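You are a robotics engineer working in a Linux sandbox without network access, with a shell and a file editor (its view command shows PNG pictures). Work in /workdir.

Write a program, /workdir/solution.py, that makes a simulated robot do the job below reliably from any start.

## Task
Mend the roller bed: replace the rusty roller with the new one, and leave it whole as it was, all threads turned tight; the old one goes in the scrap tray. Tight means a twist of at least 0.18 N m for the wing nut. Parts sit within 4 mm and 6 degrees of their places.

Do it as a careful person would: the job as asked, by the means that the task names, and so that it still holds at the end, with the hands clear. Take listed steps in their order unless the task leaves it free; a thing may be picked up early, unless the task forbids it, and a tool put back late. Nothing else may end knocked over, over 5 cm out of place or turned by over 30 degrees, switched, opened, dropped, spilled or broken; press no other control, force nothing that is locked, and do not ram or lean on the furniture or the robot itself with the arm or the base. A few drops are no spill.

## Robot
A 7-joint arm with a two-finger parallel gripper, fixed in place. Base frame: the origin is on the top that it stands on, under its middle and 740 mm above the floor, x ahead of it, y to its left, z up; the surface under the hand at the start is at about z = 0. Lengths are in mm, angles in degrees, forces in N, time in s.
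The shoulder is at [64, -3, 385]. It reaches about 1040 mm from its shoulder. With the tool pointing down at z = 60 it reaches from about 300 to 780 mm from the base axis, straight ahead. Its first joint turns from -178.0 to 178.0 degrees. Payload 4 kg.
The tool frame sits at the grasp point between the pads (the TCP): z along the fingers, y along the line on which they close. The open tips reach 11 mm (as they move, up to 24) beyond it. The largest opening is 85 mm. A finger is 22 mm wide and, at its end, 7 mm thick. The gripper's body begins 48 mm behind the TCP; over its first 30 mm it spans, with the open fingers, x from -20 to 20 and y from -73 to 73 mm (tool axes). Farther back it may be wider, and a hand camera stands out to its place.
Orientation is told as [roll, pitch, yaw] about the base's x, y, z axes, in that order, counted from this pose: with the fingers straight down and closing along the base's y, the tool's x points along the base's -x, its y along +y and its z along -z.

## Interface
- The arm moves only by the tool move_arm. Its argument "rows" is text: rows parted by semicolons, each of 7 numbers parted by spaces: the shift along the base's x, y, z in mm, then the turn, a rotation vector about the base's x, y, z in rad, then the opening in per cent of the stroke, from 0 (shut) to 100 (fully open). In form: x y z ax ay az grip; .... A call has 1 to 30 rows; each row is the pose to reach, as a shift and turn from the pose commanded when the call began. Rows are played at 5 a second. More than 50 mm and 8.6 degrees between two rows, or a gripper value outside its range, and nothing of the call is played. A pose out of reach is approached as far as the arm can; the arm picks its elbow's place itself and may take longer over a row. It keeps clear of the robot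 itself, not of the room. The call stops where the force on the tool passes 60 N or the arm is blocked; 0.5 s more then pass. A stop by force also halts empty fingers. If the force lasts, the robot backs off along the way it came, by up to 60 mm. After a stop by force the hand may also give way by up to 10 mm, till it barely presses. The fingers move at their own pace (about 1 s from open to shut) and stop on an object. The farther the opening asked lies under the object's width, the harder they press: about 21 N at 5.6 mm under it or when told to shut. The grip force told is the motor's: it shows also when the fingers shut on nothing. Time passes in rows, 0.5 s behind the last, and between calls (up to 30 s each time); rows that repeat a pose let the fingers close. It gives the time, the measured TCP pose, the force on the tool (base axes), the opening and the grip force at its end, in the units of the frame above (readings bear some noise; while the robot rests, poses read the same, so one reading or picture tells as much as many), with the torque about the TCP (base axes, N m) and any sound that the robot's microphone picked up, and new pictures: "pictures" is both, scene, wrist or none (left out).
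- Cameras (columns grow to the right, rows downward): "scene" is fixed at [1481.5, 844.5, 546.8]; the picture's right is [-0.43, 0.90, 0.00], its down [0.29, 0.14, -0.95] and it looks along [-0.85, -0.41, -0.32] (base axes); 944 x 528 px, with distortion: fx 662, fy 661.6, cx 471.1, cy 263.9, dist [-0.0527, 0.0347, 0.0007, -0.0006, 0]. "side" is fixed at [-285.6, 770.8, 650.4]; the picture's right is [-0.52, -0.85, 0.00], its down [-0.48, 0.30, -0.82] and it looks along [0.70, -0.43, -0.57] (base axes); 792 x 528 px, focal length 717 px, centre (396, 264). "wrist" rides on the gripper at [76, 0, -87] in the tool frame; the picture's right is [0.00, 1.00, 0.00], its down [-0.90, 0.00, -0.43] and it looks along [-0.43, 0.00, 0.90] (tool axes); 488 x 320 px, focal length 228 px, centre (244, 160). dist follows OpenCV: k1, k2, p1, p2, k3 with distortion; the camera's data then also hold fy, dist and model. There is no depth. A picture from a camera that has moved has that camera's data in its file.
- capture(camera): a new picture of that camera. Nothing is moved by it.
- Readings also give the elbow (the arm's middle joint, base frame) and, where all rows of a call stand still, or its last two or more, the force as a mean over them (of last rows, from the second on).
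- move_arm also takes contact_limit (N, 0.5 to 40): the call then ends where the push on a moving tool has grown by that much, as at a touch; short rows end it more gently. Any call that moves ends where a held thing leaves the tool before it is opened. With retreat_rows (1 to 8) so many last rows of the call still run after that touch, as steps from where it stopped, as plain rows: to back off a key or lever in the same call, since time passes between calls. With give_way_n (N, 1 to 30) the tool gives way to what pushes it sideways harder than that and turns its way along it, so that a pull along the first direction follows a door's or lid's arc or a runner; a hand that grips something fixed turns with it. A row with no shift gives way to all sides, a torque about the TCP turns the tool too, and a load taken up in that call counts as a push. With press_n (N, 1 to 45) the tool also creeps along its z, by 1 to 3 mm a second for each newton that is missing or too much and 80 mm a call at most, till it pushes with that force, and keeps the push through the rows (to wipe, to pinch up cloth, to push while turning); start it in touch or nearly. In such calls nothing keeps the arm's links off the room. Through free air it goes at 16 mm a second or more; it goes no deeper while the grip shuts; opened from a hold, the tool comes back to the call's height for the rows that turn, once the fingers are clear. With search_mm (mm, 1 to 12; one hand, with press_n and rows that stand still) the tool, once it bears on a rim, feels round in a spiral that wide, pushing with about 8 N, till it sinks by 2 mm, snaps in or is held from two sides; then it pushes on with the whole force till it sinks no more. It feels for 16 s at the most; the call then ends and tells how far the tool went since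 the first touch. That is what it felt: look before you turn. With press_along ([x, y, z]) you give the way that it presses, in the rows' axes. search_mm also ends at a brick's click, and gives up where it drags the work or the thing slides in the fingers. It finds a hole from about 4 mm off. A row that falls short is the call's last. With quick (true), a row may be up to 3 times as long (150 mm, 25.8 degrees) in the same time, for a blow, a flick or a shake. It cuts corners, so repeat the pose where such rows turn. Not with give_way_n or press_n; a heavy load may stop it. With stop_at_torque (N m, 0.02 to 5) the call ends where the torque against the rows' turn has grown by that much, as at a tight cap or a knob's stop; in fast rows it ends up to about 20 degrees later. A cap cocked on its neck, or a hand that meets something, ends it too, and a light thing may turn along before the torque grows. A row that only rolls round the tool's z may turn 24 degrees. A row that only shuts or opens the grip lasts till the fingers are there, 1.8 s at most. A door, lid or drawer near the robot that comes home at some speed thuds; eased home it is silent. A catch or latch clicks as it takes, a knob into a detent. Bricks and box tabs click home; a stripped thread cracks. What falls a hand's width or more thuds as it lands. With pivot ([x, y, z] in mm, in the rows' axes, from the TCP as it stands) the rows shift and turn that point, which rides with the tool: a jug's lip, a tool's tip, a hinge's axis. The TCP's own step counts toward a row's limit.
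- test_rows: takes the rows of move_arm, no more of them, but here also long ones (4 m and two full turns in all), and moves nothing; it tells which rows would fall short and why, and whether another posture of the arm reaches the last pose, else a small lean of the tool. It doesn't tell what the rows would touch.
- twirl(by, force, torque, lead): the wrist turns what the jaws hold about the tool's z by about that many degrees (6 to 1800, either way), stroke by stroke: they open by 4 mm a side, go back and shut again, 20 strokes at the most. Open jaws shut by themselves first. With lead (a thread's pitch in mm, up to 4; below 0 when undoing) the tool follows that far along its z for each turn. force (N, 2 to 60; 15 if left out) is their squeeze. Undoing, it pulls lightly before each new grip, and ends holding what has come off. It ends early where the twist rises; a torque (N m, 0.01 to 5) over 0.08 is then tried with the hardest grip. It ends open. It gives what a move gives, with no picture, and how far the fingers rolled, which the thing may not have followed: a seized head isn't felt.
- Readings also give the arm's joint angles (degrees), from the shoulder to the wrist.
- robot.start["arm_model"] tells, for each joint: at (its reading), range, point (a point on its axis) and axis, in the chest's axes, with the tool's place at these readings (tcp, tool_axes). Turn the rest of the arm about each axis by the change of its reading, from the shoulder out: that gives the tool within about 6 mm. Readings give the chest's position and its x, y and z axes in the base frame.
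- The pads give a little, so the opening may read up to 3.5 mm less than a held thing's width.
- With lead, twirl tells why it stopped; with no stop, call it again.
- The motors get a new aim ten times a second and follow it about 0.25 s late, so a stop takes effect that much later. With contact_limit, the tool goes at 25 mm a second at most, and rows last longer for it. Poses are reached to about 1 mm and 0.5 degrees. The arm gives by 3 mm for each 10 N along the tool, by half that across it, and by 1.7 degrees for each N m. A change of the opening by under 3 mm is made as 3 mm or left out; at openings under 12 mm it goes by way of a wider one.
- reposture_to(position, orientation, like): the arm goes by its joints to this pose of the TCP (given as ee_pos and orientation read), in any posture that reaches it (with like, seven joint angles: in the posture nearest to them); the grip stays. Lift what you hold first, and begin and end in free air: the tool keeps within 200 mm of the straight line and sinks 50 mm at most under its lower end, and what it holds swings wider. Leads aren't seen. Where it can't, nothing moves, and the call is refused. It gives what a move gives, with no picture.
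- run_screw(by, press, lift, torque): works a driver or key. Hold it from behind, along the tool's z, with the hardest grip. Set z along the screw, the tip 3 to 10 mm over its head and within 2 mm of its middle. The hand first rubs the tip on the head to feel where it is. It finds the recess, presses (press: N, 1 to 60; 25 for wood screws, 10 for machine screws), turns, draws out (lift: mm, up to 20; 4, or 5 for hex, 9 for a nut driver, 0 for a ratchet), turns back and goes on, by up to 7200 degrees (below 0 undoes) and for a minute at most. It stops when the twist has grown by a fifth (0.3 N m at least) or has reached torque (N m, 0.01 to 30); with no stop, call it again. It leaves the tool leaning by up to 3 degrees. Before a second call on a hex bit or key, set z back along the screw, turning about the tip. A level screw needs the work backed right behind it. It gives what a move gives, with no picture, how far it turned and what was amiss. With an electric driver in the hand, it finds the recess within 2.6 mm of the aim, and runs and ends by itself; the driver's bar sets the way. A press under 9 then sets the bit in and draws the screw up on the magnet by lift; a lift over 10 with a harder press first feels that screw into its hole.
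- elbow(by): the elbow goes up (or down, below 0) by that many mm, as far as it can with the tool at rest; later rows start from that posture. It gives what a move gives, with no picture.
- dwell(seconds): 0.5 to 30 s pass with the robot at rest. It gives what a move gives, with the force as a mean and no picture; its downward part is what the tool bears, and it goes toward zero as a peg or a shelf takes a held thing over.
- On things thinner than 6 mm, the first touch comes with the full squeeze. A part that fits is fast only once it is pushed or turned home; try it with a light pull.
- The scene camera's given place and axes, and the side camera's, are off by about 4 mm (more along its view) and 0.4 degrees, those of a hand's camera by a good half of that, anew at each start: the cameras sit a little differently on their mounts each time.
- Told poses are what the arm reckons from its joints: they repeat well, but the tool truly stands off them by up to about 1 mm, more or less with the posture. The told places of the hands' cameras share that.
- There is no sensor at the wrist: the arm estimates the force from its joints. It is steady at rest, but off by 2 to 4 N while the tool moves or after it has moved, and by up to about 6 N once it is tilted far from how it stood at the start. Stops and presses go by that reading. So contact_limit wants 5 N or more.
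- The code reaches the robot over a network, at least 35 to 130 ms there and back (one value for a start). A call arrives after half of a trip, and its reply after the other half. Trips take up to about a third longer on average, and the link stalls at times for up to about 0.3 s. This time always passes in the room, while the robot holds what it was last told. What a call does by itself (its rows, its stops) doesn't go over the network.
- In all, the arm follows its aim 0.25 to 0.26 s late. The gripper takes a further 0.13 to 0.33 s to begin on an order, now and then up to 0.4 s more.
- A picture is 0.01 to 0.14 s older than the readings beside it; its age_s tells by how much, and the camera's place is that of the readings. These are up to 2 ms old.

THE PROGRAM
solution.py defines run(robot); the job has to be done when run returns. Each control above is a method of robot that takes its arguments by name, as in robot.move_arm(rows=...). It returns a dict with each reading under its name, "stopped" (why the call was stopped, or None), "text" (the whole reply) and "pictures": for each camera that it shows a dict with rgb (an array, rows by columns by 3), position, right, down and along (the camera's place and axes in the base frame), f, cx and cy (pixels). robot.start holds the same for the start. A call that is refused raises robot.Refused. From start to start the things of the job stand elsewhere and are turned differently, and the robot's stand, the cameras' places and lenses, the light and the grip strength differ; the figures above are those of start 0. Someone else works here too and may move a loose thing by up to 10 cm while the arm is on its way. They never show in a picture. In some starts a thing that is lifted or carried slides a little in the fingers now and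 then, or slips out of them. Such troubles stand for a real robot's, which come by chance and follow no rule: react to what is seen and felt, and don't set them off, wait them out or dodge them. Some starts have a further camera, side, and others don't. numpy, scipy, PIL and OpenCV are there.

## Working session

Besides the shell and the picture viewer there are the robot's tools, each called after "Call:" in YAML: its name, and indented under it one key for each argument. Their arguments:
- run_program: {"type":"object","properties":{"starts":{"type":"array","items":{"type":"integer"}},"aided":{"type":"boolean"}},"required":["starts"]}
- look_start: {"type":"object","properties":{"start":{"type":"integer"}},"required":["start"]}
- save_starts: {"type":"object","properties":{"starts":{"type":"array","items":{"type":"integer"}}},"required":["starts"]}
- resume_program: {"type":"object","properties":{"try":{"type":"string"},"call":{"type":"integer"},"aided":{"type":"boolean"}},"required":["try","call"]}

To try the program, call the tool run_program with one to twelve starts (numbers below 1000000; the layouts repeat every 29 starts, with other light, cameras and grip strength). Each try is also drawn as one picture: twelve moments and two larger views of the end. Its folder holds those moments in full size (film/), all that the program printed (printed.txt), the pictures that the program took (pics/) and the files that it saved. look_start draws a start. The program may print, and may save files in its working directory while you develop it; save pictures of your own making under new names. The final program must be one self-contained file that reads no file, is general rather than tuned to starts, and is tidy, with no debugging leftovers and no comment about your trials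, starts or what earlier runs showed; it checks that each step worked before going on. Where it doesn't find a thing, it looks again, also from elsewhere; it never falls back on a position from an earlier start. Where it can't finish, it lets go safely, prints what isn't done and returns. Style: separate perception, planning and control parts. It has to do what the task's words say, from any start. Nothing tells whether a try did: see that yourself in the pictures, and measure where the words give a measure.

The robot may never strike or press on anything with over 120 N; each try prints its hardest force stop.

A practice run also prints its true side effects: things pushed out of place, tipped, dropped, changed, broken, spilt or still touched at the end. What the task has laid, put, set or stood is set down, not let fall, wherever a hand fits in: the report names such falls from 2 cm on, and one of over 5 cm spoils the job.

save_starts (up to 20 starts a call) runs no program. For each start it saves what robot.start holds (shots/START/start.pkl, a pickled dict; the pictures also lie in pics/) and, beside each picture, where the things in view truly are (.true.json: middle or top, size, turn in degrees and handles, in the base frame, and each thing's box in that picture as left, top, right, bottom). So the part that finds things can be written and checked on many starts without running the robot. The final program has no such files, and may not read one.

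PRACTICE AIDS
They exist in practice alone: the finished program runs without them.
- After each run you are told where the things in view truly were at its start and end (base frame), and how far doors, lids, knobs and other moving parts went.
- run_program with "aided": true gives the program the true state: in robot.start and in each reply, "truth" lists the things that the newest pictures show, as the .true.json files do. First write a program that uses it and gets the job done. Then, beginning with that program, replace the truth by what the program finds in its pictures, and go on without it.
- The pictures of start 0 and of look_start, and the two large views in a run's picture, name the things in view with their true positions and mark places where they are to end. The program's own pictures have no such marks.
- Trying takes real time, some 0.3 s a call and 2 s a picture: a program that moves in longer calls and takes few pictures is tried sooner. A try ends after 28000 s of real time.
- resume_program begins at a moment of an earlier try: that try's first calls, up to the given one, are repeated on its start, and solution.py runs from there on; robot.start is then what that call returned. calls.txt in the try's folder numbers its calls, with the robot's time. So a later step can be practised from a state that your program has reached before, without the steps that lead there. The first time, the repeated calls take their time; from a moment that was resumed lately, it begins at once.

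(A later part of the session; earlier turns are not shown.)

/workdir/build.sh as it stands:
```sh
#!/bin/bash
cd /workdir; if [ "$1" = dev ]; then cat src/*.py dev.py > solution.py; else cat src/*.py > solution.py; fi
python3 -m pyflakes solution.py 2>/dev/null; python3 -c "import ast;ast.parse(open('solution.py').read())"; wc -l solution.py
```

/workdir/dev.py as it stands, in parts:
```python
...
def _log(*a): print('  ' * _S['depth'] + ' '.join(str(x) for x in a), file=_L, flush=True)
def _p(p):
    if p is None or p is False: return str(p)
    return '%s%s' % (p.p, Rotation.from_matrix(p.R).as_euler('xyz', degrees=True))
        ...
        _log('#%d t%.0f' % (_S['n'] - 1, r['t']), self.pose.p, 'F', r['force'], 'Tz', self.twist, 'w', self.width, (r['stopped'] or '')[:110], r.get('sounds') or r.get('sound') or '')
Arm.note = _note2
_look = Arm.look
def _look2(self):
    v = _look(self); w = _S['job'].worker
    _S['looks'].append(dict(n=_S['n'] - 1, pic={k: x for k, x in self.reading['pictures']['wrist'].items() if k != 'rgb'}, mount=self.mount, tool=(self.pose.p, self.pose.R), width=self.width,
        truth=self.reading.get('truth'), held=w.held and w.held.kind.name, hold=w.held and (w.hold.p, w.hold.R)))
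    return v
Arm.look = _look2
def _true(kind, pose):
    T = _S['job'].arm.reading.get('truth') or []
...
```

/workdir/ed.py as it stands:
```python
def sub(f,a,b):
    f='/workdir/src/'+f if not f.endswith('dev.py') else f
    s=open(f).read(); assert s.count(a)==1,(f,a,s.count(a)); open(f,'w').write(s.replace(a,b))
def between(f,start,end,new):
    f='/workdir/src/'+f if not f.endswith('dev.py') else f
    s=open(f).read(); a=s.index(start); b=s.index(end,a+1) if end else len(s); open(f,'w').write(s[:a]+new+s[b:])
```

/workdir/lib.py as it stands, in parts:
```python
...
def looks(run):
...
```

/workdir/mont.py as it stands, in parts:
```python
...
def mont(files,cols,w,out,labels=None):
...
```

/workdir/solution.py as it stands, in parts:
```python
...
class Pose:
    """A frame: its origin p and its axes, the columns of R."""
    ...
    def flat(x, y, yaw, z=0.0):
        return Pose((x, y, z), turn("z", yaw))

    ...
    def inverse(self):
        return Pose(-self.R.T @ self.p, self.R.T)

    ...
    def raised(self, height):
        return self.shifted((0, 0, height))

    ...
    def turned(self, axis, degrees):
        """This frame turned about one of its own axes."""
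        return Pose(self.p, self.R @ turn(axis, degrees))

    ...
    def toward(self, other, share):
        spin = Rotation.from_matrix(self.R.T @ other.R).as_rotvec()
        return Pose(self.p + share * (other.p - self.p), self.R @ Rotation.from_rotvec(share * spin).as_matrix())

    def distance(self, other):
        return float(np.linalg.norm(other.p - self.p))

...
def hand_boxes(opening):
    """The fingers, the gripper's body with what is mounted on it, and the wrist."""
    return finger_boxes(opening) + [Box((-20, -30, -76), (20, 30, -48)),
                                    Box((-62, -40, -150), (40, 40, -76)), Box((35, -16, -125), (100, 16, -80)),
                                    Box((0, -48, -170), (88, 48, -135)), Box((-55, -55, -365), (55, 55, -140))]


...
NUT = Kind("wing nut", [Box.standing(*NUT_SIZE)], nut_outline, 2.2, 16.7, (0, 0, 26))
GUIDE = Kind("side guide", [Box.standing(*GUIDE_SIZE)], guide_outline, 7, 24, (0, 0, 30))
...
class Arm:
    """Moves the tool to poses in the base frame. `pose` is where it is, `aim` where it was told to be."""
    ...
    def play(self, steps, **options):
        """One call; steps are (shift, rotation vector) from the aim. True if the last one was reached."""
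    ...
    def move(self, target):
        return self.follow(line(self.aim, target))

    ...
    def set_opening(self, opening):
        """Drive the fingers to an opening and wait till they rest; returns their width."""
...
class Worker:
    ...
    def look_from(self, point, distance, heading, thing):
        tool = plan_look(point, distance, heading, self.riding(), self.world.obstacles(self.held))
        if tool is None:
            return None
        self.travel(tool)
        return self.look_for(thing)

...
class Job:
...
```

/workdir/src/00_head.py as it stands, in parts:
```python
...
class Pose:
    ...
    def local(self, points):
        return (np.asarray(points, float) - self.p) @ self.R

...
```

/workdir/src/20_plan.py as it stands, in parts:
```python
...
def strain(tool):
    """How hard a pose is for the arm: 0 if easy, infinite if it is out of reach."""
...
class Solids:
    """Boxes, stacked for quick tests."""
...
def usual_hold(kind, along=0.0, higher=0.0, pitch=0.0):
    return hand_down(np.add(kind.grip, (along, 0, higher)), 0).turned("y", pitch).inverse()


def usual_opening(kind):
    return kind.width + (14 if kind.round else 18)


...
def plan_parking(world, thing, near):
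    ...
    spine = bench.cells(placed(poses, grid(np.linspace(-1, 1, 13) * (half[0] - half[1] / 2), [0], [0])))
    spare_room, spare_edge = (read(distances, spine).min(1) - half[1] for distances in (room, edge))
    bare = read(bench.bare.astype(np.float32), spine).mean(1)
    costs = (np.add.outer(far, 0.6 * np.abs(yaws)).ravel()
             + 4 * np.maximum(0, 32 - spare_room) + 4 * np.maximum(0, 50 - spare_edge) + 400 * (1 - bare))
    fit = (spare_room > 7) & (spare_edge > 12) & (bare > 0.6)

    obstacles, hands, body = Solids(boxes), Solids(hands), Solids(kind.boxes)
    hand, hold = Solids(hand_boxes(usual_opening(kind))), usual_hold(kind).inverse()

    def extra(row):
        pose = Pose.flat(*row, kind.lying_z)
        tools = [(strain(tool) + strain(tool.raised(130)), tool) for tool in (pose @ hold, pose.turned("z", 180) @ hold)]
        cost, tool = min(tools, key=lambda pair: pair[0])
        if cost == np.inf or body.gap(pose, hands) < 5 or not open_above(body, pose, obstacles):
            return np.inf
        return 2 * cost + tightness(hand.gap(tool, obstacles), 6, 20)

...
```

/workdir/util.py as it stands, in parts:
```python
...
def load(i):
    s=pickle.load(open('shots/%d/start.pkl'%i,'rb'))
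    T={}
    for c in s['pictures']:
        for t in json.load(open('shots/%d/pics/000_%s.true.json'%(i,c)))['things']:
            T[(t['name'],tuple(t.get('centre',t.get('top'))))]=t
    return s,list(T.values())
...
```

View /workdir/v/a.png

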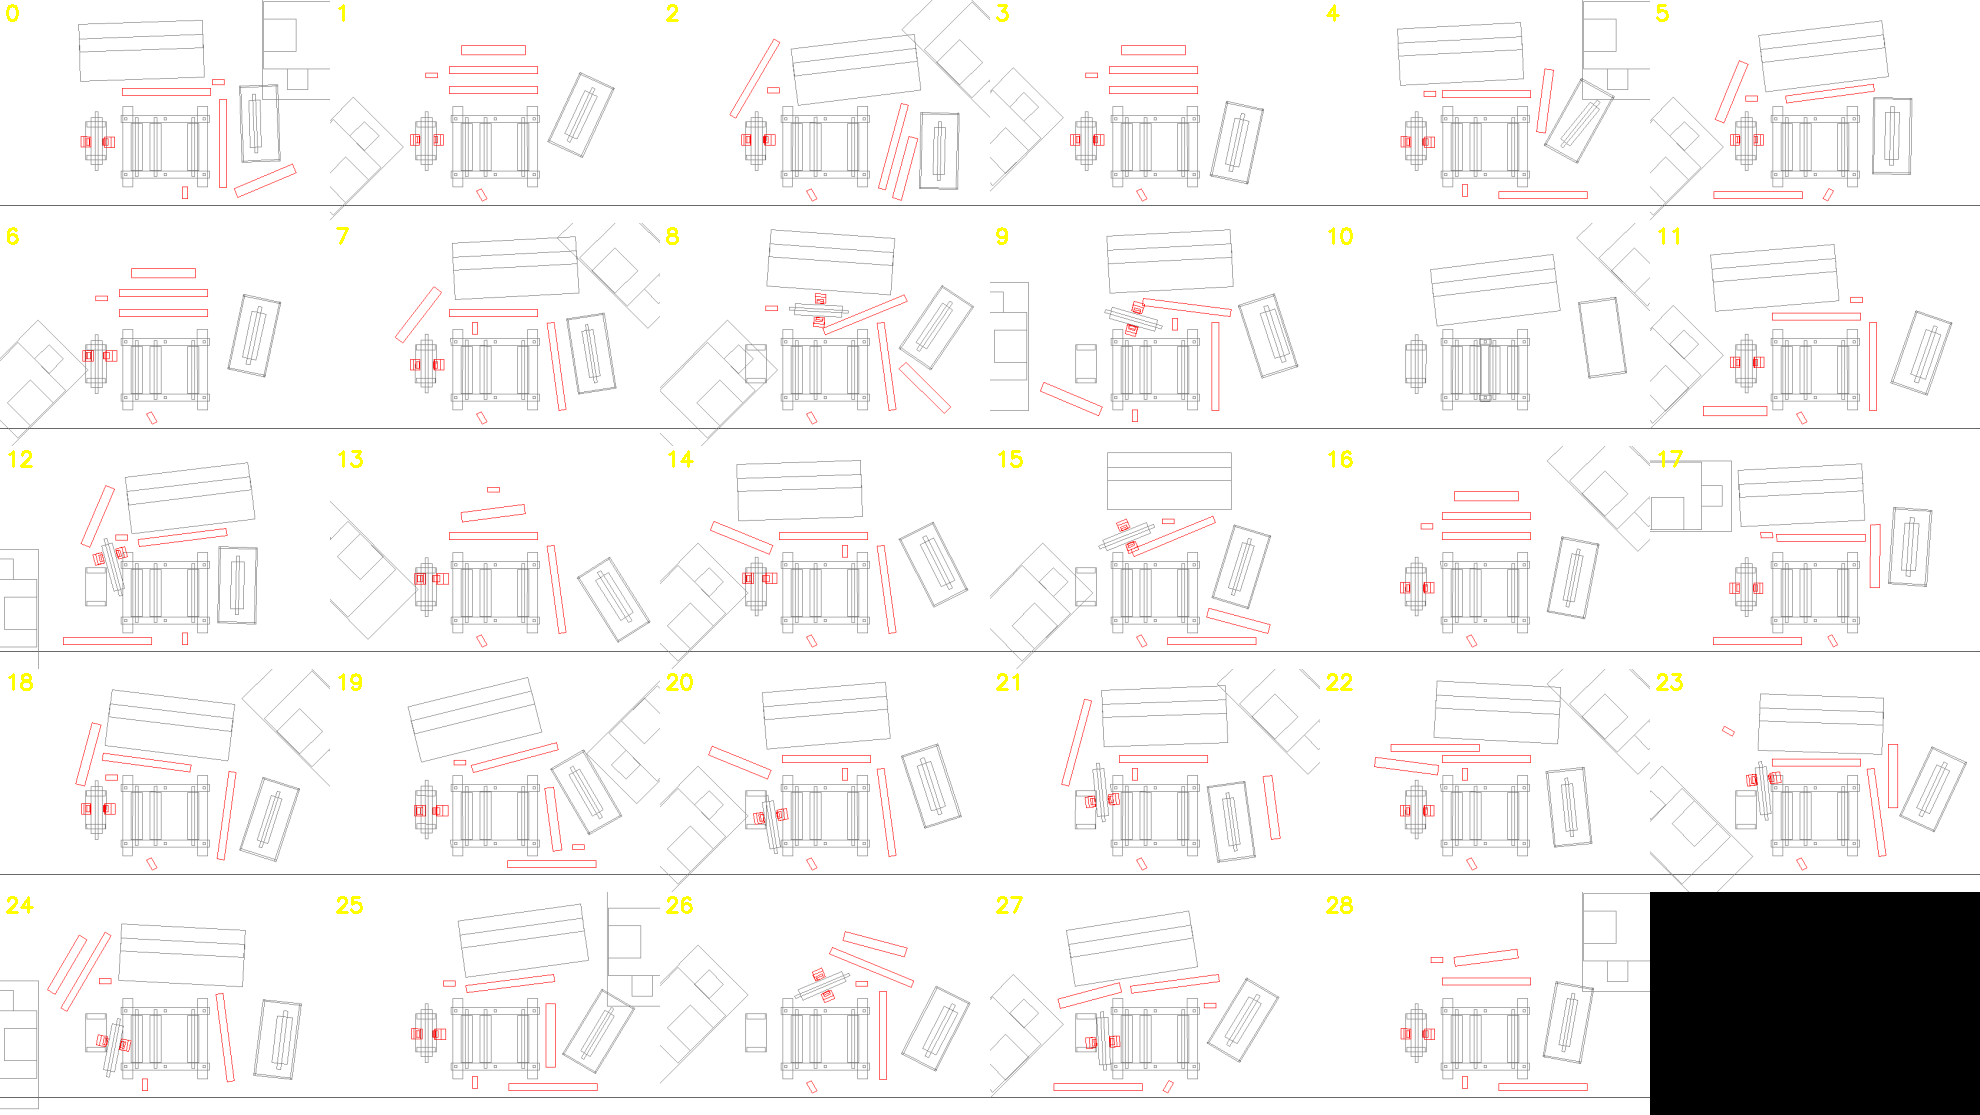

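```bash
cd /workdir; python3 - <<'E'
from ed import *
sub('20_plan.py','''    hand, hold = Solids(hand_boxes(usual_opening(kind))), usual_hold(kind).inverse()
''','''    hand = Solids(hand_boxes(usual_opening(kind)))
    grips = [(8 * abs(pitch), Pose.flat(0, 0, flip) @ usual_hold(kind, pitch=pitch).inverse())
             for flip in (0, 180) for pitch in (0, -20, 20)]
''')
sub('20_plan.py','''        tools = [(strain(tool) + strain(tool.raised(130)), tool) for tool in (pose @ hold, pose.turned("z", 180) @ hold)]
        cost, tool = min(tools, key=lambda pair: pair[0])
''','''        tools = [(cost + strain(pose @ tool) + strain((pose @ tool).raised(130)), pose @ tool) for cost, tool in grips]
        cost, tool = min(tools, key=lambda pair: pair[0])
''')
sub('/workdir/dev.py',"Arm.note = _note2\n","""Arm.note = _note2
_play = Arm.play
def _play2(self, *a, **k):
    r = _play(self, *a, **k)
    if not r and not self.reading['stopped']: _log('SHORT #%d' % (_S['n'] - 1), _p(self.pose), self.reading['text'][:420].replace('\\n', ' | '))
    return r
Arm.play = _play2
""")
E
cat > dev_drop.py <<'E'

# ---- induced drops (development) ----
_R = np.random.default_rng(); _D = dict(left=None, who=None, count={})
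_follow = Arm.follow
def _follow2(self, poses, **k):
    w = _S['job'].worker; poses = list(poses)
    if w.held is None or 'stop_at_torque' in k:
        if w.held is None: _D['who'] = None
        return _follow(self, poses, **k)
    if _D['who'] is not w.held:
        _D['who'] = w.held; n = _D['count'].get(w.held, 0)
        _D['left'] = _R.uniform(0, 400) if _R.random() < CHANCE and n < MOST and w.held.kind.name in WHICH else 1e9
    at = self.aim
    for i, p in enumerate(poses):
        d = at.distance(p)
        if d > _D['left']:
            _follow(self, poses[:i] + [at.toward(p, _D['left'] / d)], **k)
            _D['count'][w.held] = _D['count'].get(w.held, 0) + 1; _D['left'] = 1e9
            self.opening = self.width + 14
            rest = poses[i:i + 3]; rest = rest if rest[-1].p[2] >= self.aim.p[2] - 1 else [self.aim]
            _follow(self, rest); self.play([self.STILL] * 2); self.set_opening(0)
            return False
        _D['left'] -= d; at = p
    return _follow(self, poses, **k)
Arm.follow = _follow2
E
cat > dev_data.py <<'E'
CHANCE, MOST, WHICH = 1.0, 1, ('wing nut', 'side guide', 'bridge', 'new roller', 'rusty roller')
_DATA = []
def _persist(self, thing, step):
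    try: step(thing)
    except Dropped:
        w = self.worker; arm = self.arm; last = thing.pose; z = arm.pose.p[2]; ns = []
        arm.set_opening(85); arm.move(arm.aim.raised(60)); T = []
        for d, h in ((300, 90), (190, 90), (190, 30)):
            try:
                if w.look_from(last.p if not T else T[-1]['centre'] * np.array([1, 1, .5]), d, last.yaw + h, thing):
                    ns.append(_S['n'] - 1); name = {'bridge': 'gauge bridge'}.get(thing.kind.name, thing.kind.name)
                    t = [t for t in arm.reading['truth'] if t['name'] == name and not any(o is not thing and o.kind is thing.kind and np.linalg.norm(o.pose.p[:2] - t['centre'][:2]) < 8 for o in self.world.things)]
                    T += t[:1]
            except Trouble: pass
        _DATA.append(dict(kind=thing.kind.name, last=(last.p, last.R), z=z, ns=ns, true=T[-1] if T else None, bed=(self.world.bed.p, self.world.bed.R),
                          things=[(o.kind.name, o.pose.p, o.pose.R) for o in self.world.things if o is not thing]))
        if T: thing.pose = Pose.flat(*T[-1]['centre'][:2], T[-1]['yaw'] + (0 if thing.kind in (NUT, GUIDE) else 90), T[-1]['centre'][2] - (0 if thing.kind.round else 12))
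    except Trouble: self.worker.held = None; self.arm.set_opening(85); self.arm.move(self.arm.aim.raised(60))
    _pickle.dump(_DATA, open('data.pkl', 'wb')); _S['ev'] = []
Job.persist = _persist
_steps = Job.steps
Job.steps = lambda self: _steps(self)[:7]
E
./build.sh dev; cat dev_drop.py dev_data.py >> solution.py
```

```text
1679 solution.py
```

Call:
run_program:
  starts: [5,9,10,11,12,13,14,15,16,17]
  aided: true

```text
start 5: the program ran to its end; ended at 453 s after 259 calls; force stops 0; side effects: none; picture: runs/018_start5/film.png
truly, at the start (base frame, mm): roller middle [271.0, 371.0, 47.0], turned 45.0 degrees; roller middle [317.0, 416.0, 47.0], turned 45.0 degrees; new roller middle [161.0, 288.0, 27.0], turned 45.0 degrees; roller middle [407.0, 506.0, 47.0], turned 45.0 degrees; side guide middle [407.0, 371.0, 68.0], turned 45.0 degrees; side guide middle [272.0, 506.0, 68.0], turned 45.0 degrees; gauge bridge middle [339.0, 438.0, 97.0], turned 45.0 degrees; wing nut middle [407.0, 371.0, 123.0], turned 45.0 degrees; wing nut middle [272.0, 506.0, 123.0], turned 45.0 degrees; rusty roller middle [362.0, 461.0, 47.0], turned 45.0 degrees; bed scrap top [498.0, 649.0, 4.0], turned 44.0 degrees
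truly, at the end (base frame, mm): roller middle [271.0, 371.0, 47.0], turned 45.0 degrees; roller middle [317.0, 416.0, 47.0], turned 45.0 degrees; new roller middle [-8.0, 353.0, 19.0], turned 28.0 degrees; roller middle [407.0, 506.0, 47.0], turned 45.0 degrees; side guide middle [407.0, 371.0, 68.0], turned 45.0 degrees; side guide middle [272.0, 506.0, 68.0], turned 45.0 degrees; gauge bridge middle [339.0, 439.0, 97.0], turned 45.0 degrees; wing nut middle [456.0, 363.0, 11.0], turned 103.0 degrees; wing nut middle [72.0, 402.0, 11.0], turned 23.0 degrees; rusty roller middle [362.0, 461.0, 47.0], turned 45.0 degrees; bed scrap top [498.0, 649.0, 4.0], turned 44.0 degrees; leaflet middle [142.0, 677.0, 133.0], turned 52.0 degrees
The roller bed is mended.
 calls 260 t 452.6

start 9: the program ran to its end; ended at 51 s after 29 calls; force stops 0; side effects: none; picture: runs/018_start9/film.png
truly, at the start (base frame, mm): roller middle [454.0, -80.0, 47.0], turned 0.0 degrees; roller middle [518.0, -80.0, 47.0], turned 0.0 degrees; new roller middle [477.0, 92.0, 19.0], turned -106.0 degrees; roller middle [646.0, -80.0, 47.0], turned 0.0 degrees; side guide middle [550.0, -175.0, 68.0], turned 0.0 degrees; side guide middle [550.0, 15.0, 68.0], turned 0.0 degrees; gauge bridge middle [550.0, -80.0, 97.0], turned 0.0 degrees; wing nut middle [550.0, -175.0, 123.0], turned 0.0 degrees; wing nut middle [550.0, 15.0, 123.0], turned 0.0 degrees; rusty roller middle [582.0, -80.0, 47.0], turned 0.0 degrees; bed scrap top [934.0, 35.0, 4.0], turned 18.0 degrees
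truly, at the end (base frame, mm): roller middle [454.0, -80.0, 47.0], turned 0.0 degrees; roller middle [518.0, -80.0, 47.0], turned 0.0 degrees; new roller middle [477.0, 92.0, 19.0], turned -106.0 degrees; roller middle [646.0, -80.0, 47.0], turned 0.0 degrees; side guide middle [550.0, -175.0, 68.0], turned 0.0 degrees; side guide middle [550.0, 15.0, 68.0], turned 0.0 degrees; gauge bridge middle [550.0, -80.0, 97.0], turned 0.0 degrees; wing nut middle [550.0, -175.0, 123.0], turned 0.0 degrees; wing nut middle [550.0, 15.0, 123.0], turned 0.0 degrees; rusty roller middle [582.0, -80.0, 47.0], turned 0.0 degrees; bed scrap top [934.0, 35.0, 4.0], turned 18.0 degrees; leaflet middle [601.0, 289.0, 133.0], turned 3.0 degrees
Stopped: the scrap tray is nowhere to be seen. Not done: find the things and mend the bed.
 calls 30 t 50.7

start 10: the program ran to its end; ended at 573 s after 319 calls; force stops 0; side effects: none; picture: runs/018_start10/film.png
truly, at the start (base frame, mm): roller middle [726.0, -188.0, 47.0], turned 135.0 degrees; roller middle [680.0, -143.0, 47.0], turned 135.0 degrees; new roller middle [808.0, -298.0, 27.0], turned 135.0 degrees; roller middle [590.0, -52.0, 47.0], turned 135.0 degrees; side guide middle [725.0, -53.0, 68.0], turned 135.0 degrees; side guide middle [591.0, -187.0, 68.0], turned 135.0 degrees; gauge bridge middle [658.0, -120.0, 97.0], turned 135.0 degrees; wing nut middle [725.0, -53.0, 123.0], turned 135.0 degrees; wing nut middle [591.0, -187.0, 123.0], turned 135.0 degrees; rusty roller middle [635.0, -97.0, 47.0], turned 135.0 degrees; bed scrap top [299.0, 85.0, 4.0], turned 143.0 degrees; scrap tray middle [299.0, 85.0, 20.0], turned 143.0 degrees
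truly, at the end (base frame, mm): roller middle [726.0, -188.0, 47.0], turned 135.0 degrees; roller middle [680.0, -143.0, 47.0], turned 135.0 degrees; new roller middle [631.0, -98.0, 68.0], turned 97.0 degrees; roller middle [590.0, -52.0, 47.0], turned 135.0 degrees; side guide middle [725.0, -52.0, 68.0], turned 135.0 degrees; side guide middle [504.0, 169.0, 12.0], turned -143.0 degrees; gauge bridge middle [492.0, -5.0, 15.0], turned 151.0 degrees; wing nut middle [745.0, 29.0, 11.0], turned 179.0 degrees; wing nut middle [511.0, -171.0, 11.0], turned -113.0 degrees; rusty roller middle [344.0, 97.0, 33.0], turned 144.0 degrees; bed scrap top [293.0, 89.0, 4.0], turned 145.0 degrees; leaflet middle [442.0, -287.0, 133.0], turned 142.0 degrees
The roller bed is mended.
 calls 320 t 572.6

start 11: the program ran to its end; ended at 511 s after 296 calls; force stops 0; side effects: none; picture: runs/018_start11/film.png
truly, at the start (base frame, mm): roller middle [307.0, 335.0, 47.0], turned 45.0 degrees; roller middle [352.0, 380.0, 47.0], turned 45.0 degrees; new roller middle [196.0, 253.0, 27.0], turned 45.0 degrees; roller middle [443.0, 471.0, 47.0], turned 45.0 degrees; side guide middle [442.0, 336.0, 68.0], turned 45.0 degrees; side guide middle [308.0, 470.0, 68.0], turned 45.0 degrees; gauge bridge middle [375.0, 403.0, 97.0], turned 45.0 degrees; wing nut middle [442.0, 336.0, 123.0], turned 45.0 degrees; wing nut middle [307.0, 470.0, 123.0], turned 45.0 degrees; rusty roller middle [397.0, 426.0, 47.0], turned 45.0 degrees; bed scrap top [590.0, 699.0, 4.0], turned 26.0 degrees; leaflet middle [57.0, 528.0, 133.0], turned 50.0 degrees
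truly, at the end (base frame, mm): roller middle [306.0, 335.0, 47.0], turned 45.0 degrees; roller middle [353.0, 381.0, 47.0], turned 45.0 degrees; new roller middle [244.0, 313.0, 60.0], turned -46.0 degrees; roller middle [443.0, 472.0, 47.0], turned 45.0 degrees; side guide middle [589.0, 545.0, 31.0], turned -33.0 degrees; side guide middle [251.0, 535.0, 14.0], turned 45.0 degrees; gauge bridge middle [441.0, 524.0, 50.0], turned 164.0 degrees; wing nut middle [434.0, 247.0, 11.0], turned -64.0 degrees; wing nut middle [340.0, 561.0, 8.0], turned -170.0 degrees; rusty roller middle [398.0, 426.0, 47.0], turned 45.0 degrees; bed scrap top [591.0, 707.0, 4.0], turned 26.0 degrees; leaflet middle [57.0, 528.0, 133.0], turned 50.0 degrees
The roller bed is mended.
 calls 297 t 511.4

start 12: the program ran to its end; ended at 453 s after 256 calls; force stops 0; side effects: none; picture: runs/018_start12/film.png
truly, at the start (base frame, mm): roller middle [454.0, 70.0, 47.0], turned 0.0 degrees; roller middle [518.0, 70.0, 47.0], turned 0.0 degrees; new roller middle [374.0, 157.0, 19.0], turned 15.0 degrees; roller middle [646.0, 70.0, 47.0], turned 0.0 degrees; side guide middle [550.0, -25.0, 68.0], turned 0.0 degrees; side guide middle [550.0, 165.0, 68.0], turned 0.0 degrees; gauge bridge middle [550.0, 70.0, 97.0], turned 0.0 degrees; wing nut middle [550.0, -25.0, 123.0], turned 0.0 degrees; wing nut middle [550.0, 165.0, 123.0], turned 0.0 degrees; rusty roller middle [582.0, 70.0, 47.0], turned 0.0 degrees; bed scrap top [796.0, 95.0, 4.0], turned -1.0 degrees
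truly, at the end (base frame, mm): roller middle [454.0, 70.0, 47.0], turned 0.0 degrees; roller middle [518.0, 70.0, 47.0], turned 0.0 degrees; new roller middle [205.0, 265.0, 19.0], turned 15.0 degrees; roller middle [646.0, 70.0, 47.0], turned 0.0 degrees; side guide middle [550.0, -25.0, 68.0], turned 0.0 degrees; side guide middle [550.0, 165.0, 68.0], turned 0.0 degrees; gauge bridge middle [550.0, 70.0, 97.0], turned 0.0 degrees; wing nut middle [618.0, -87.0, 11.0], turned -113.0 degrees; wing nut middle [553.0, 119.0, 123.0], turned -83.0 degrees; rusty roller middle [582.0, 70.0, 47.0], turned 0.0 degrees; bed scrap top [796.0, 95.0, 4.0], turned -1.0 degrees
The roller bed is mended.
 calls 257 t 452.5

start 13: the program ran to its end; ended at 550 s after 308 calls; force stops 0; side effects: none; picture: runs/018_start13/film.png
truly, at the start (base frame, mm): roller middle [229.0, -342.0, 47.0], turned -45.0 degrees; roller middle [274.0, -387.0, 47.0], turned -45.0 degrees; new roller middle [147.0, -232.0, 27.0], turned -45.0 degrees; roller middle [365.0, -478.0, 47.0], turned -45.0 degrees; side guide middle [230.0, -477.0, 68.0], turned -45.0 degrees; side guide middle [364.0, -343.0, 68.0], turned -45.0 degrees; gauge bridge middle [297.0, -410.0, 97.0], turned -45.0 degrees; wing nut middle [230.0, -477.0, 123.0], turned -45.0 degrees; wing nut middle [364.0, -343.0, 123.0], turned -45.0 degrees; rusty roller middle [320.0, -433.0, 47.0], turned -45.0 degrees; bed scrap top [565.0, -712.0, 4.0], turned -13.0 degrees
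truly, at the end (base frame, mm): roller middle [230.0, -342.0, 47.0], turned -45.0 degrees; roller middle [274.0, -387.0, 47.0], turned -45.0 degrees; new roller middle [220.0, -309.0, 70.0], turned -137.0 degrees; roller middle [365.0, -478.0, 47.0], turned -45.0 degrees; side guide middle [95.0, -437.0, 14.0], turned -45.0 degrees; side guide middle [365.0, -342.0, 68.0], turned -45.0 degrees; gauge bridge middle [456.0, -512.0, 15.0], turned -36.0 degrees; wing nut middle [214.0, -558.0, 11.0], turned -164.0 degrees; wing nut middle [507.0, -373.0, 8.0], turned -75.0 degrees; rusty roller middle [610.0, -709.0, 23.0], turned -13.0 degrees; bed scrap top [566.0, -712.0, 4.0], turned -13.0 degrees; leaflet middle [488.0, -144.0, 133.0], turned -30.0 degrees
The roller bed is mended.
 calls 309 t 550.4

start 14: the program ran to its end; ended at 468 s after 265 calls; force stops 0; side effects: none; picture: runs/018_start14/film.png
truly, at the start (base frame, mm): roller middle [236.0, 335.0, 47.0], turned 45.0 degrees; roller middle [281.0, 380.0, 47.0], turned 45.0 degrees; new roller middle [125.0, 253.0, 27.0], turned 45.0 degrees; roller middle [372.0, 471.0, 47.0], turned 45.0 degrees; side guide middle [371.0, 336.0, 68.0], turned 45.0 degrees; side guide middle [237.0, 470.0, 68.0], turned 45.0 degrees; gauge bridge middle [304.0, 403.0, 97.0], turned 45.0 degrees; wing nut middle [371.0, 336.0, 123.0], turned 45.0 degrees; wing nut middle [237.0, 470.0, 123.0], turned 45.0 degrees; rusty roller middle [327.0, 426.0, 47.0], turned 45.0 degrees; bed scrap top [496.0, 731.0, 4.0], turned 72.0 degrees; leaflet middle [-3.0, 588.0, 133.0], turned 47.0 degrees
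truly, at the end (base frame, mm): roller middle [236.0, 335.0, 47.0], turned 45.0 degrees; roller middle [281.0, 380.0, 47.0], turned 45.0 degrees; new roller middle [214.0, 160.0, 19.0], turned -23.0 degrees; roller middle [372.0, 471.0, 47.0], turned 45.0 degrees; side guide middle [371.0, 336.0, 68.0], turned 45.0 degrees; side guide middle [236.0, 471.0, 68.0], turned 45.0 degrees; gauge bridge middle [304.0, 403.0, 97.0], turned 45.0 degrees; wing nut middle [362.0, 239.0, 11.0], turned -40.0 degrees; wing nut middle [253.0, 550.0, 11.0], turned 102.0 degrees; rusty roller middle [327.0, 426.0, 47.0], turned 45.0 degrees; bed scrap top [496.0, 731.0, 4.0], turned 72.0 degrees
The roller bed is mended.
 calls 266 t 467.8

start 15: the program ran to its end; ended at 556 s after 313 calls; force stops 0; side effects: bed guide1 on the floor; picture: runs/018_start15/film.png
truly, at the start (base frame, mm): roller middle [201.0, 300.0, 47.0], turned 45.0 degrees; roller middle [246.0, 345.0, 47.0], turned 45.0 degrees; new roller middle [66.0, 435.0, 19.0], turned -23.0 degrees; roller middle [336.0, 436.0, 47.0], turned 45.0 degrees; side guide middle [336.0, 301.0, 68.0], turned 45.0 degrees; side guide middle [201.0, 435.0, 68.0], turned 45.0 degrees; gauge bridge middle [269.0, 368.0, 97.0], turned 45.0 degrees; wing nut middle [336.0, 301.0, 123.0], turned 45.0 degrees; wing nut middle [201.0, 435.0, 123.0], turned 45.0 degrees; rusty roller middle [291.0, 390.0, 47.0], turned 45.0 degrees; bed scrap top [414.0, 637.0, 4.0], turned 28.0 degrees; leaflet middle [35.0, 671.0, 133.0], turned 45.0 degrees
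truly, at the end (base frame, mm): roller middle [201.0, 300.0, 47.0], turned 45.0 degrees; roller middle [246.0, 345.0, 47.0], turned 45.0 degrees; new roller middle [66.0, 435.0, 19.0], turned -23.0 degrees; roller middle [337.0, 435.0, 47.0], turned 45.0 degrees; side guide middle [737.0, 400.0, -726.0], turned 107.0 degrees; side guide middle [201.0, 435.0, 68.0], turned 45.0 degrees; gauge bridge middle [-38.0, 302.0, 15.0], turned 98.0 degrees; wing nut middle [327.0, 213.0, 11.0], turned -42.0 degrees; wing nut middle [129.0, 581.0, 11.0], turned 45.0 degrees; rusty roller middle [395.0, 478.0, 22.0], turned -111.0 degrees; bed scrap top [414.0, 637.0, 4.0], turned 28.0 degrees; leaflet middle [33.0, 674.0, 133.0], turned 45.0 degrees
The roller bed is mended.
 calls 314 t 556.2

start 16: the program ran to its end; ended at 430 s after 243 calls; force stops 0; side effects: none; picture: runs/018_start16/film.png
truly, at the start (base frame, mm): roller middle [655.0, -117.0, 47.0], turned 135.0 degrees; roller middle [610.0, -72.0, 47.0], turned 135.0 degrees; new roller middle [737.0, -228.0, 27.0], turned 135.0 degrees; roller middle [519.0, 18.0, 47.0], turned 135.0 degrees; side guide middle [654.0, 18.0, 68.0], turned 135.0 degrees; side guide middle [520.0, -117.0, 68.0], turned 135.0 degrees; gauge bridge middle [587.0, -49.0, 97.0], turned 135.0 degrees; wing nut middle [654.0, 18.0, 123.0], turned 135.0 degrees; wing nut middle [520.0, -117.0, 123.0], turned 135.0 degrees; rusty roller middle [564.0, -27.0, 47.0], turned 135.0 degrees; bed scrap top [340.0, 127.0, 4.0], turned 124.0 degrees; scrap tray middle [340.0, 127.0, 20.0], turned 124.0 degrees
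truly, at the end (base frame, mm): roller middle [655.0, -117.0, 47.0], turned 135.0 degrees; roller middle [610.0, -72.0, 47.0], turned 135.0 degrees; new roller middle [737.0, -228.0, 27.0], turned 135.0 degrees; roller middle [519.0, 18.0, 47.0], turned 135.0 degrees; side guide middle [654.0, 18.0, 68.0], turned 135.0 degrees; side guide middle [519.0, -117.0, 68.0], turned 135.0 degrees; gauge bridge middle [587.0, -49.0, 97.0], turned 135.0 degrees; wing nut middle [694.0, 33.0, 8.0], turned -37.0 degrees; wing nut middle [534.0, -198.0, 11.0], turned -158.0 degrees; rusty roller middle [564.0, -27.0, 47.0], turned 135.0 degrees; bed scrap top [340.0, 127.0, 4.0], turned 124.0 degrees; leaflet middle [432.0, -291.0, 133.0], turned 144.0 degrees
The roller bed is mended.
 calls 244 t 429.8

start 17: the program ran to its end; ended at 539 s after 308 calls; force stops 0; side effects: none; picture: runs/018_start17/film.png
truly, at the start (base frame, mm): roller middle [330.0, 404.0, 47.0], turned 90.0 degrees; roller middle [330.0, 468.0, 47.0], turned 90.0 degrees; new roller middle [310.0, 267.0, 27.0], turned 90.0 degrees; roller middle [330.0, 596.0, 47.0], turned 90.0 degrees; side guide middle [425.0, 500.0, 68.0], turned 90.0 degrees; side guide middle [235.0, 500.0, 68.0], turned 90.0 degrees; gauge bridge middle [330.0, 500.0, 97.0], turned 90.0 degrees; wing nut middle [425.0, 500.0, 123.0], turned 90.0 degrees; wing nut middle [235.0, 500.0, 123.0], turned 90.0 degrees; rusty roller middle [330.0, 532.0, 47.0], turned 90.0 degrees; bed scrap top [174.0, 823.0, 4.0], turned 86.0 degrees; leaflet middle [-2.0, 454.0, 133.0], turned 93.0 degrees
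truly, at the end (base frame, mm): roller middle [330.0, 404.0, 47.0], turned 90.0 degrees; roller middle [330.0, 469.0, 47.0], turned 90.0 degrees; new roller middle [332.0, 564.0, 66.0], turned -90.0 degrees; roller middle [330.0, 597.0, 47.0], turned 90.0 degrees; side guide middle [516.0, 392.0, 12.0], turned 90.0 degrees; side guide middle [142.0, 536.0, 14.0], turned 90.0 degrees; gauge bridge middle [179.0, 414.0, 15.0], turned 171.0 degrees; wing nut middle [477.0, 569.0, 11.0], turned 0.0 degrees; wing nut middle [92.0, 683.0, 11.0], turned -48.0 degrees; rusty roller middle [329.0, 531.0, 47.0], turned 90.0 degrees; bed scrap top [174.0, 823.0, 4.0], turned 86.0 degrees; leaflet middle [-2.0, 454.0, 133.0], turned 93.0 degrees; scrap tray middle [174.0, 823.0, 20.0], turned 86.0 degrees
The roller bed is mended.
 calls 309 t 538.5
```

```bash
cd /workdir; cat > t14.py <<'E'
from lib import *
np.set_printoptions(precision=0,suppress=True)
def drops():
    for d in sorted(glob.glob('runs/018*/data.pkl')):
        run=d.split('/')[1]; L=looks(run)
        for e in pickle.load(open(d,'rb')):
            e['run']=run; e['L']=[L[n] for n in e['ns']]; e['bed']=Pose(*e['bed']); e['last']=Pose(*e['last']); yield e
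if __name__=='__main__':
  D=sorted(drops(),key=lambda e:e['kind'])
  for e in D:
    t=e['true']; b=e['bed']
    print(e['kind'][-5:],e['run'][9:],'from',b.local(e['last'].p)[:2],round(e['z']),'->',(str(b.local(t['centre']))+' t%d %s'%(t['tilt'],np.array(t['foot_top_z']))) if t else None,len(e['ns']))
E
python3 t14.py; grep -h SHORT runs/018*/log.txt | cut -c1-520 | head -5
```

```text
ridge 10 from [242.  54.] 165 -> [198.  36.  15.] t0 [ 0. 30.] 3
ridge 11 from [-99. -84.] 165 -> [-60. -57.  80.] t1 [63. 96.] 3
ridge 12 from [-0.  0.] 295 -> [ 0. -0. 97.] t0 [ 82. 112.] 3
ridge 13 from [-177. -108.] 165 -> [-165.  -41.   59.] t25 [  0. 117.] 3
ridge 14 from [-0.  0.] 165 -> [ 1.  0. 97.] t0 [ 82. 112.] 3
ridge 15 from [-266.  170.] 165 -> [-263.  170.   15.] t0 [ 0. 30.] 3
ridge 16 from [0. 0.] 164 -> [ 0. -1. 97.] t0 [ 82. 112.] 3
ridge 17 from [-140.  104.] 165 -> [-115.   86.   80.] t1 [63. 96.] 3
ridge 5 from [0. 0.] 234 -> [ 0.  0. 97.] t0 [ 82. 112.] 3
oller 10 from [31.  0.] 142 -> [34.  4. 68.] t76 [ 24. 112.] 3
oller 11 from [-101.   30.] 131 -> [-157.   29.   60.] t27 [ -3. 123.] 3
oller 12 from [-340.  196.] 62 -> [-345.  194.   19.] t37 [-8. 46.] 3
oller 14 from [-246. -109.] 136 -> [-234. -108.   19.] t53 [-8. 46.] 3
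oller 15 from [-95. 192.] 74 -> [-96. 190.  19.] t6 [-2. 40.] 3
oller 17 from [32. -0.] 141 -> [64. -1. 66.] t96 [45. 86.] 3
oller 5 from [-345.  225.] 82 -> [-306.  184.   19.] t8 [-2. 40.] 3
oller 10 from [399. 108.] 92 -> [375.  68.  33.] t20 [-4. 70.] 3
oller 13 from [-398.   17.] 128 -> [-432.  -10.   23.] t44 [-4. 50.] 1
oller 15 from [123.   8.] 124 -> [166.  -7.  37.] t126 [-12.  85.] 3
oller 17 from [32.  1.] 97 -> [31.  2. 47.] t7 [26. 68.] 3
guide 10 from [  0. -95.] 163 -> [  1. -94.  68.] t0 [54. 82.] 3
guide 10 from [172. -48.] 163 -> [202. -10.  52.] t15 [  0. 103.] 3
guide 11 from [154. -19.] 163 -> [251. -52.  31.] t87 [ 0. 62.] 3
guide 13 from [ -1. -95.] 164 -> [  1. -95.  68.] t0 [54. 82.] 3
guide 13 from [164. 170.] 163 -> [124. 162.  14.] t0 [ 0. 28.] 3
guide 15 from [ 198. -115.] 163 -> [ 353. -310. -726.] t0 [-740. -712.] 1
guide 15 from [-0. 96.] 163 -> [-1. 94. 68.] t0 [54. 82.] 3
guide 17 from [-148. -155.] 163 -> [-108. -185.   12.] t90 [ 0. 24.] 3
g nut 10 from [  45. -164.] 165 -> [  43. -166.   11.] t0 [ 0. 22.] 3
g nut 11 from [ -68. -153.] 80 -> [ -69. -153.   11.] t0 [ 0. 22.] 3
g nut 11 from [ 69. 157.] 165 -> [ 87. 136.   8.] t90 [-6. 22.] 3
g nut 12 from [-0. 95.] 164 -> [  0.  95. 131.] t0 [120. 142.] 3
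g nut 13 from [-109. -148.] 165 -> [-122. -175.    8.] t90 [-6. 22.] 3
g nut 14 from [ -72. -160.] 45 -> [ -74. -157.   11.] t0 [ 0. 22.] 3
g nut 14 from [ 68. 142.] 146 -> [ 68. 141.  11.] t0 [ 0. 22.] 3
g nut 15 from [ 51. 249.] 38 -> [ 52. 248.  11.] t0 [ 0. 22.] 3
g nut 16 from [ -45. -164.] 165 -> [ -17. -135.    8.] t90 [-6. 22.] 3
g nut 16 from [-68. 141.] 58 -> [-68. 141.  11.] t0 [ 0. 22.] 3
g nut 17 from [212. 236.] 128 -> [183. 239.  11.] t0 [ 0. 22.] 2
g nut 5 from [  45. -165.] 165 -> [  30. -136.   11.] t0 [ 0. 22.] 3
g nut 5 from [-216.  163.] 163 -> [-215.  163.   11.] t0 [ 0. 22.] 3
SHORT #283 [ 550.9 -702.8  293.3][-148.8   -4.8 -111.8] t: 509.4 | ee_pos: [550.9, -702.8, 293.3] | orientation: [-31.2, 4.8, 68.2] | force: [1.6, -0.2, 1.6] | wrist_torque: [0.02, 0.35, 0.04] | gripper_width: 85.0 | grip_force: 0.1 | joint angles: [-61.1, 76.3, -35.4, 1.9, 19.2, 74.7, -50.0] | elbow: [252.1, -360.0, 487.9] | out of reach, approached as far as the arm can: row 2 (row 2: joint 4 at its end (1 is at the shoulder); short by 3.0 mm and 5.0 degrees) | joints allow a turn about th
SHORT #284 [ 549.3 -697.4  291.5][-149.9   -5.6 -108.9] t: 510.4 | ee_pos: [549.3, -697.4, 291.5] | orientation: [-30.1, 5.6, 71.1] | force: [1.2, 0.4, -1.3] | wrist_torque: [-0.03, 0.12, -0.04] | gripper_width: 85.0 | grip_force: 0.1 | joint angles: [-60.9, 76.5, -35.4, 1.3, 19.3, 76.3, -47.1] | elbow: [253.0, -360.1, 486.9] | out of reach, approached as far as the arm can: row 2 (row 2: joint 4 at its end (1 is at the shoulder); short by 2.0 mm and 6.0 degrees) | joints allow a turn about 
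    SHORT #238 [ 700.9 -169.   417.6][177.7  -0.3  52.8] t: 425.2 | ee_pos: [700.9, -169.0, 417.6] | orientation: [2.3, 0.3, -127.2] | force: [1.2, 1.9, -0.9] | wrist_torque: [-0.18, 0.25, -0.12] | gripper_width: 52.4 | grip_force: 0.0 | joint angles: [-14.7, 62.6, -44.3, 1.3, 44.5, 114.3, 66.8] | elbow: [417.0, -101.0, 583.1] | out of reach, approached as far as the arm can: row 7 (row 7: joint 4 at its end (1 is at the shoulder); short by 13.0 mm and 2.0 degrees) | joints allow a turn about
SHORT #240 [ 699.7 -168.7  421.5][177.6  -0.4  52.8] t: 427.6 | ee_pos: [699.7, -168.7, 421.5] | orientation: [2.4, 0.4, -127.2] | force: [0.9, -0.9, -2.6] | wrist_torque: [0.26, 0.16, 0.17] | gripper_width: 85.1 | grip_force: 0.1 | joint angles: [-14.7, 62.3, -44.2, 1.1, 44.5, 114.5, 66.9] | elbow: [415.9, -100.9, 585.1] | out of reach, approached as far as the arm can: row 1 (row 1: joint 4 at its end (1 is at the shoulder); short by 27.0 mm and 0.0 degrees) | joints allow a turn about 
SHORT #242 [ 699.5 -168.8  424.7][177.2  -0.4  52.8] t: 429.1 | ee_pos: [699.5, -168.8, 424.7] | orientation: [2.8, 0.4, -127.2] | force: [3.2, -0.3, -0.8] | wrist_torque: [0.21, 0.65, 0.02] | gripper_width: 85.1 | grip_force: 0.1 | joint angles: [-15.4, 61.3, -44.5, 3.3, 44.1, 113.6, 66.0] | elbow: [411.9, -104.0, 590.9] | out of reach, approached as far as the arm can: row 1 (row 1: joint 4 at its end (1 is at the shoulder); short by 19.0 mm and 0.0 degrees) | joints allow a turn about 
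```

```bash
cd /workdir; cat > t12.py <<'E'
from t14 import *
D=sorted(drops(),key=lambda e:e['kind']); ims=[];lab=[]
for e in D:
    t=e['true']
    if t and e['L'] and e['kind']!='wing nut' and 0<t['centre'][2] and round(t['centre'][2]) not in (15,14,19,97,47) and not (e['kind']=='side guide' and t['centre'][2]==68):
        ims.append(e['L'][min(1,len(e['L'])-1)]['file']); lab.append(e['kind'][:5]+e['run'][9:])
mont.mont(ims,4,440,'v/a.png',lab)
E
python3 t12.py
```

```text
(no output)
```

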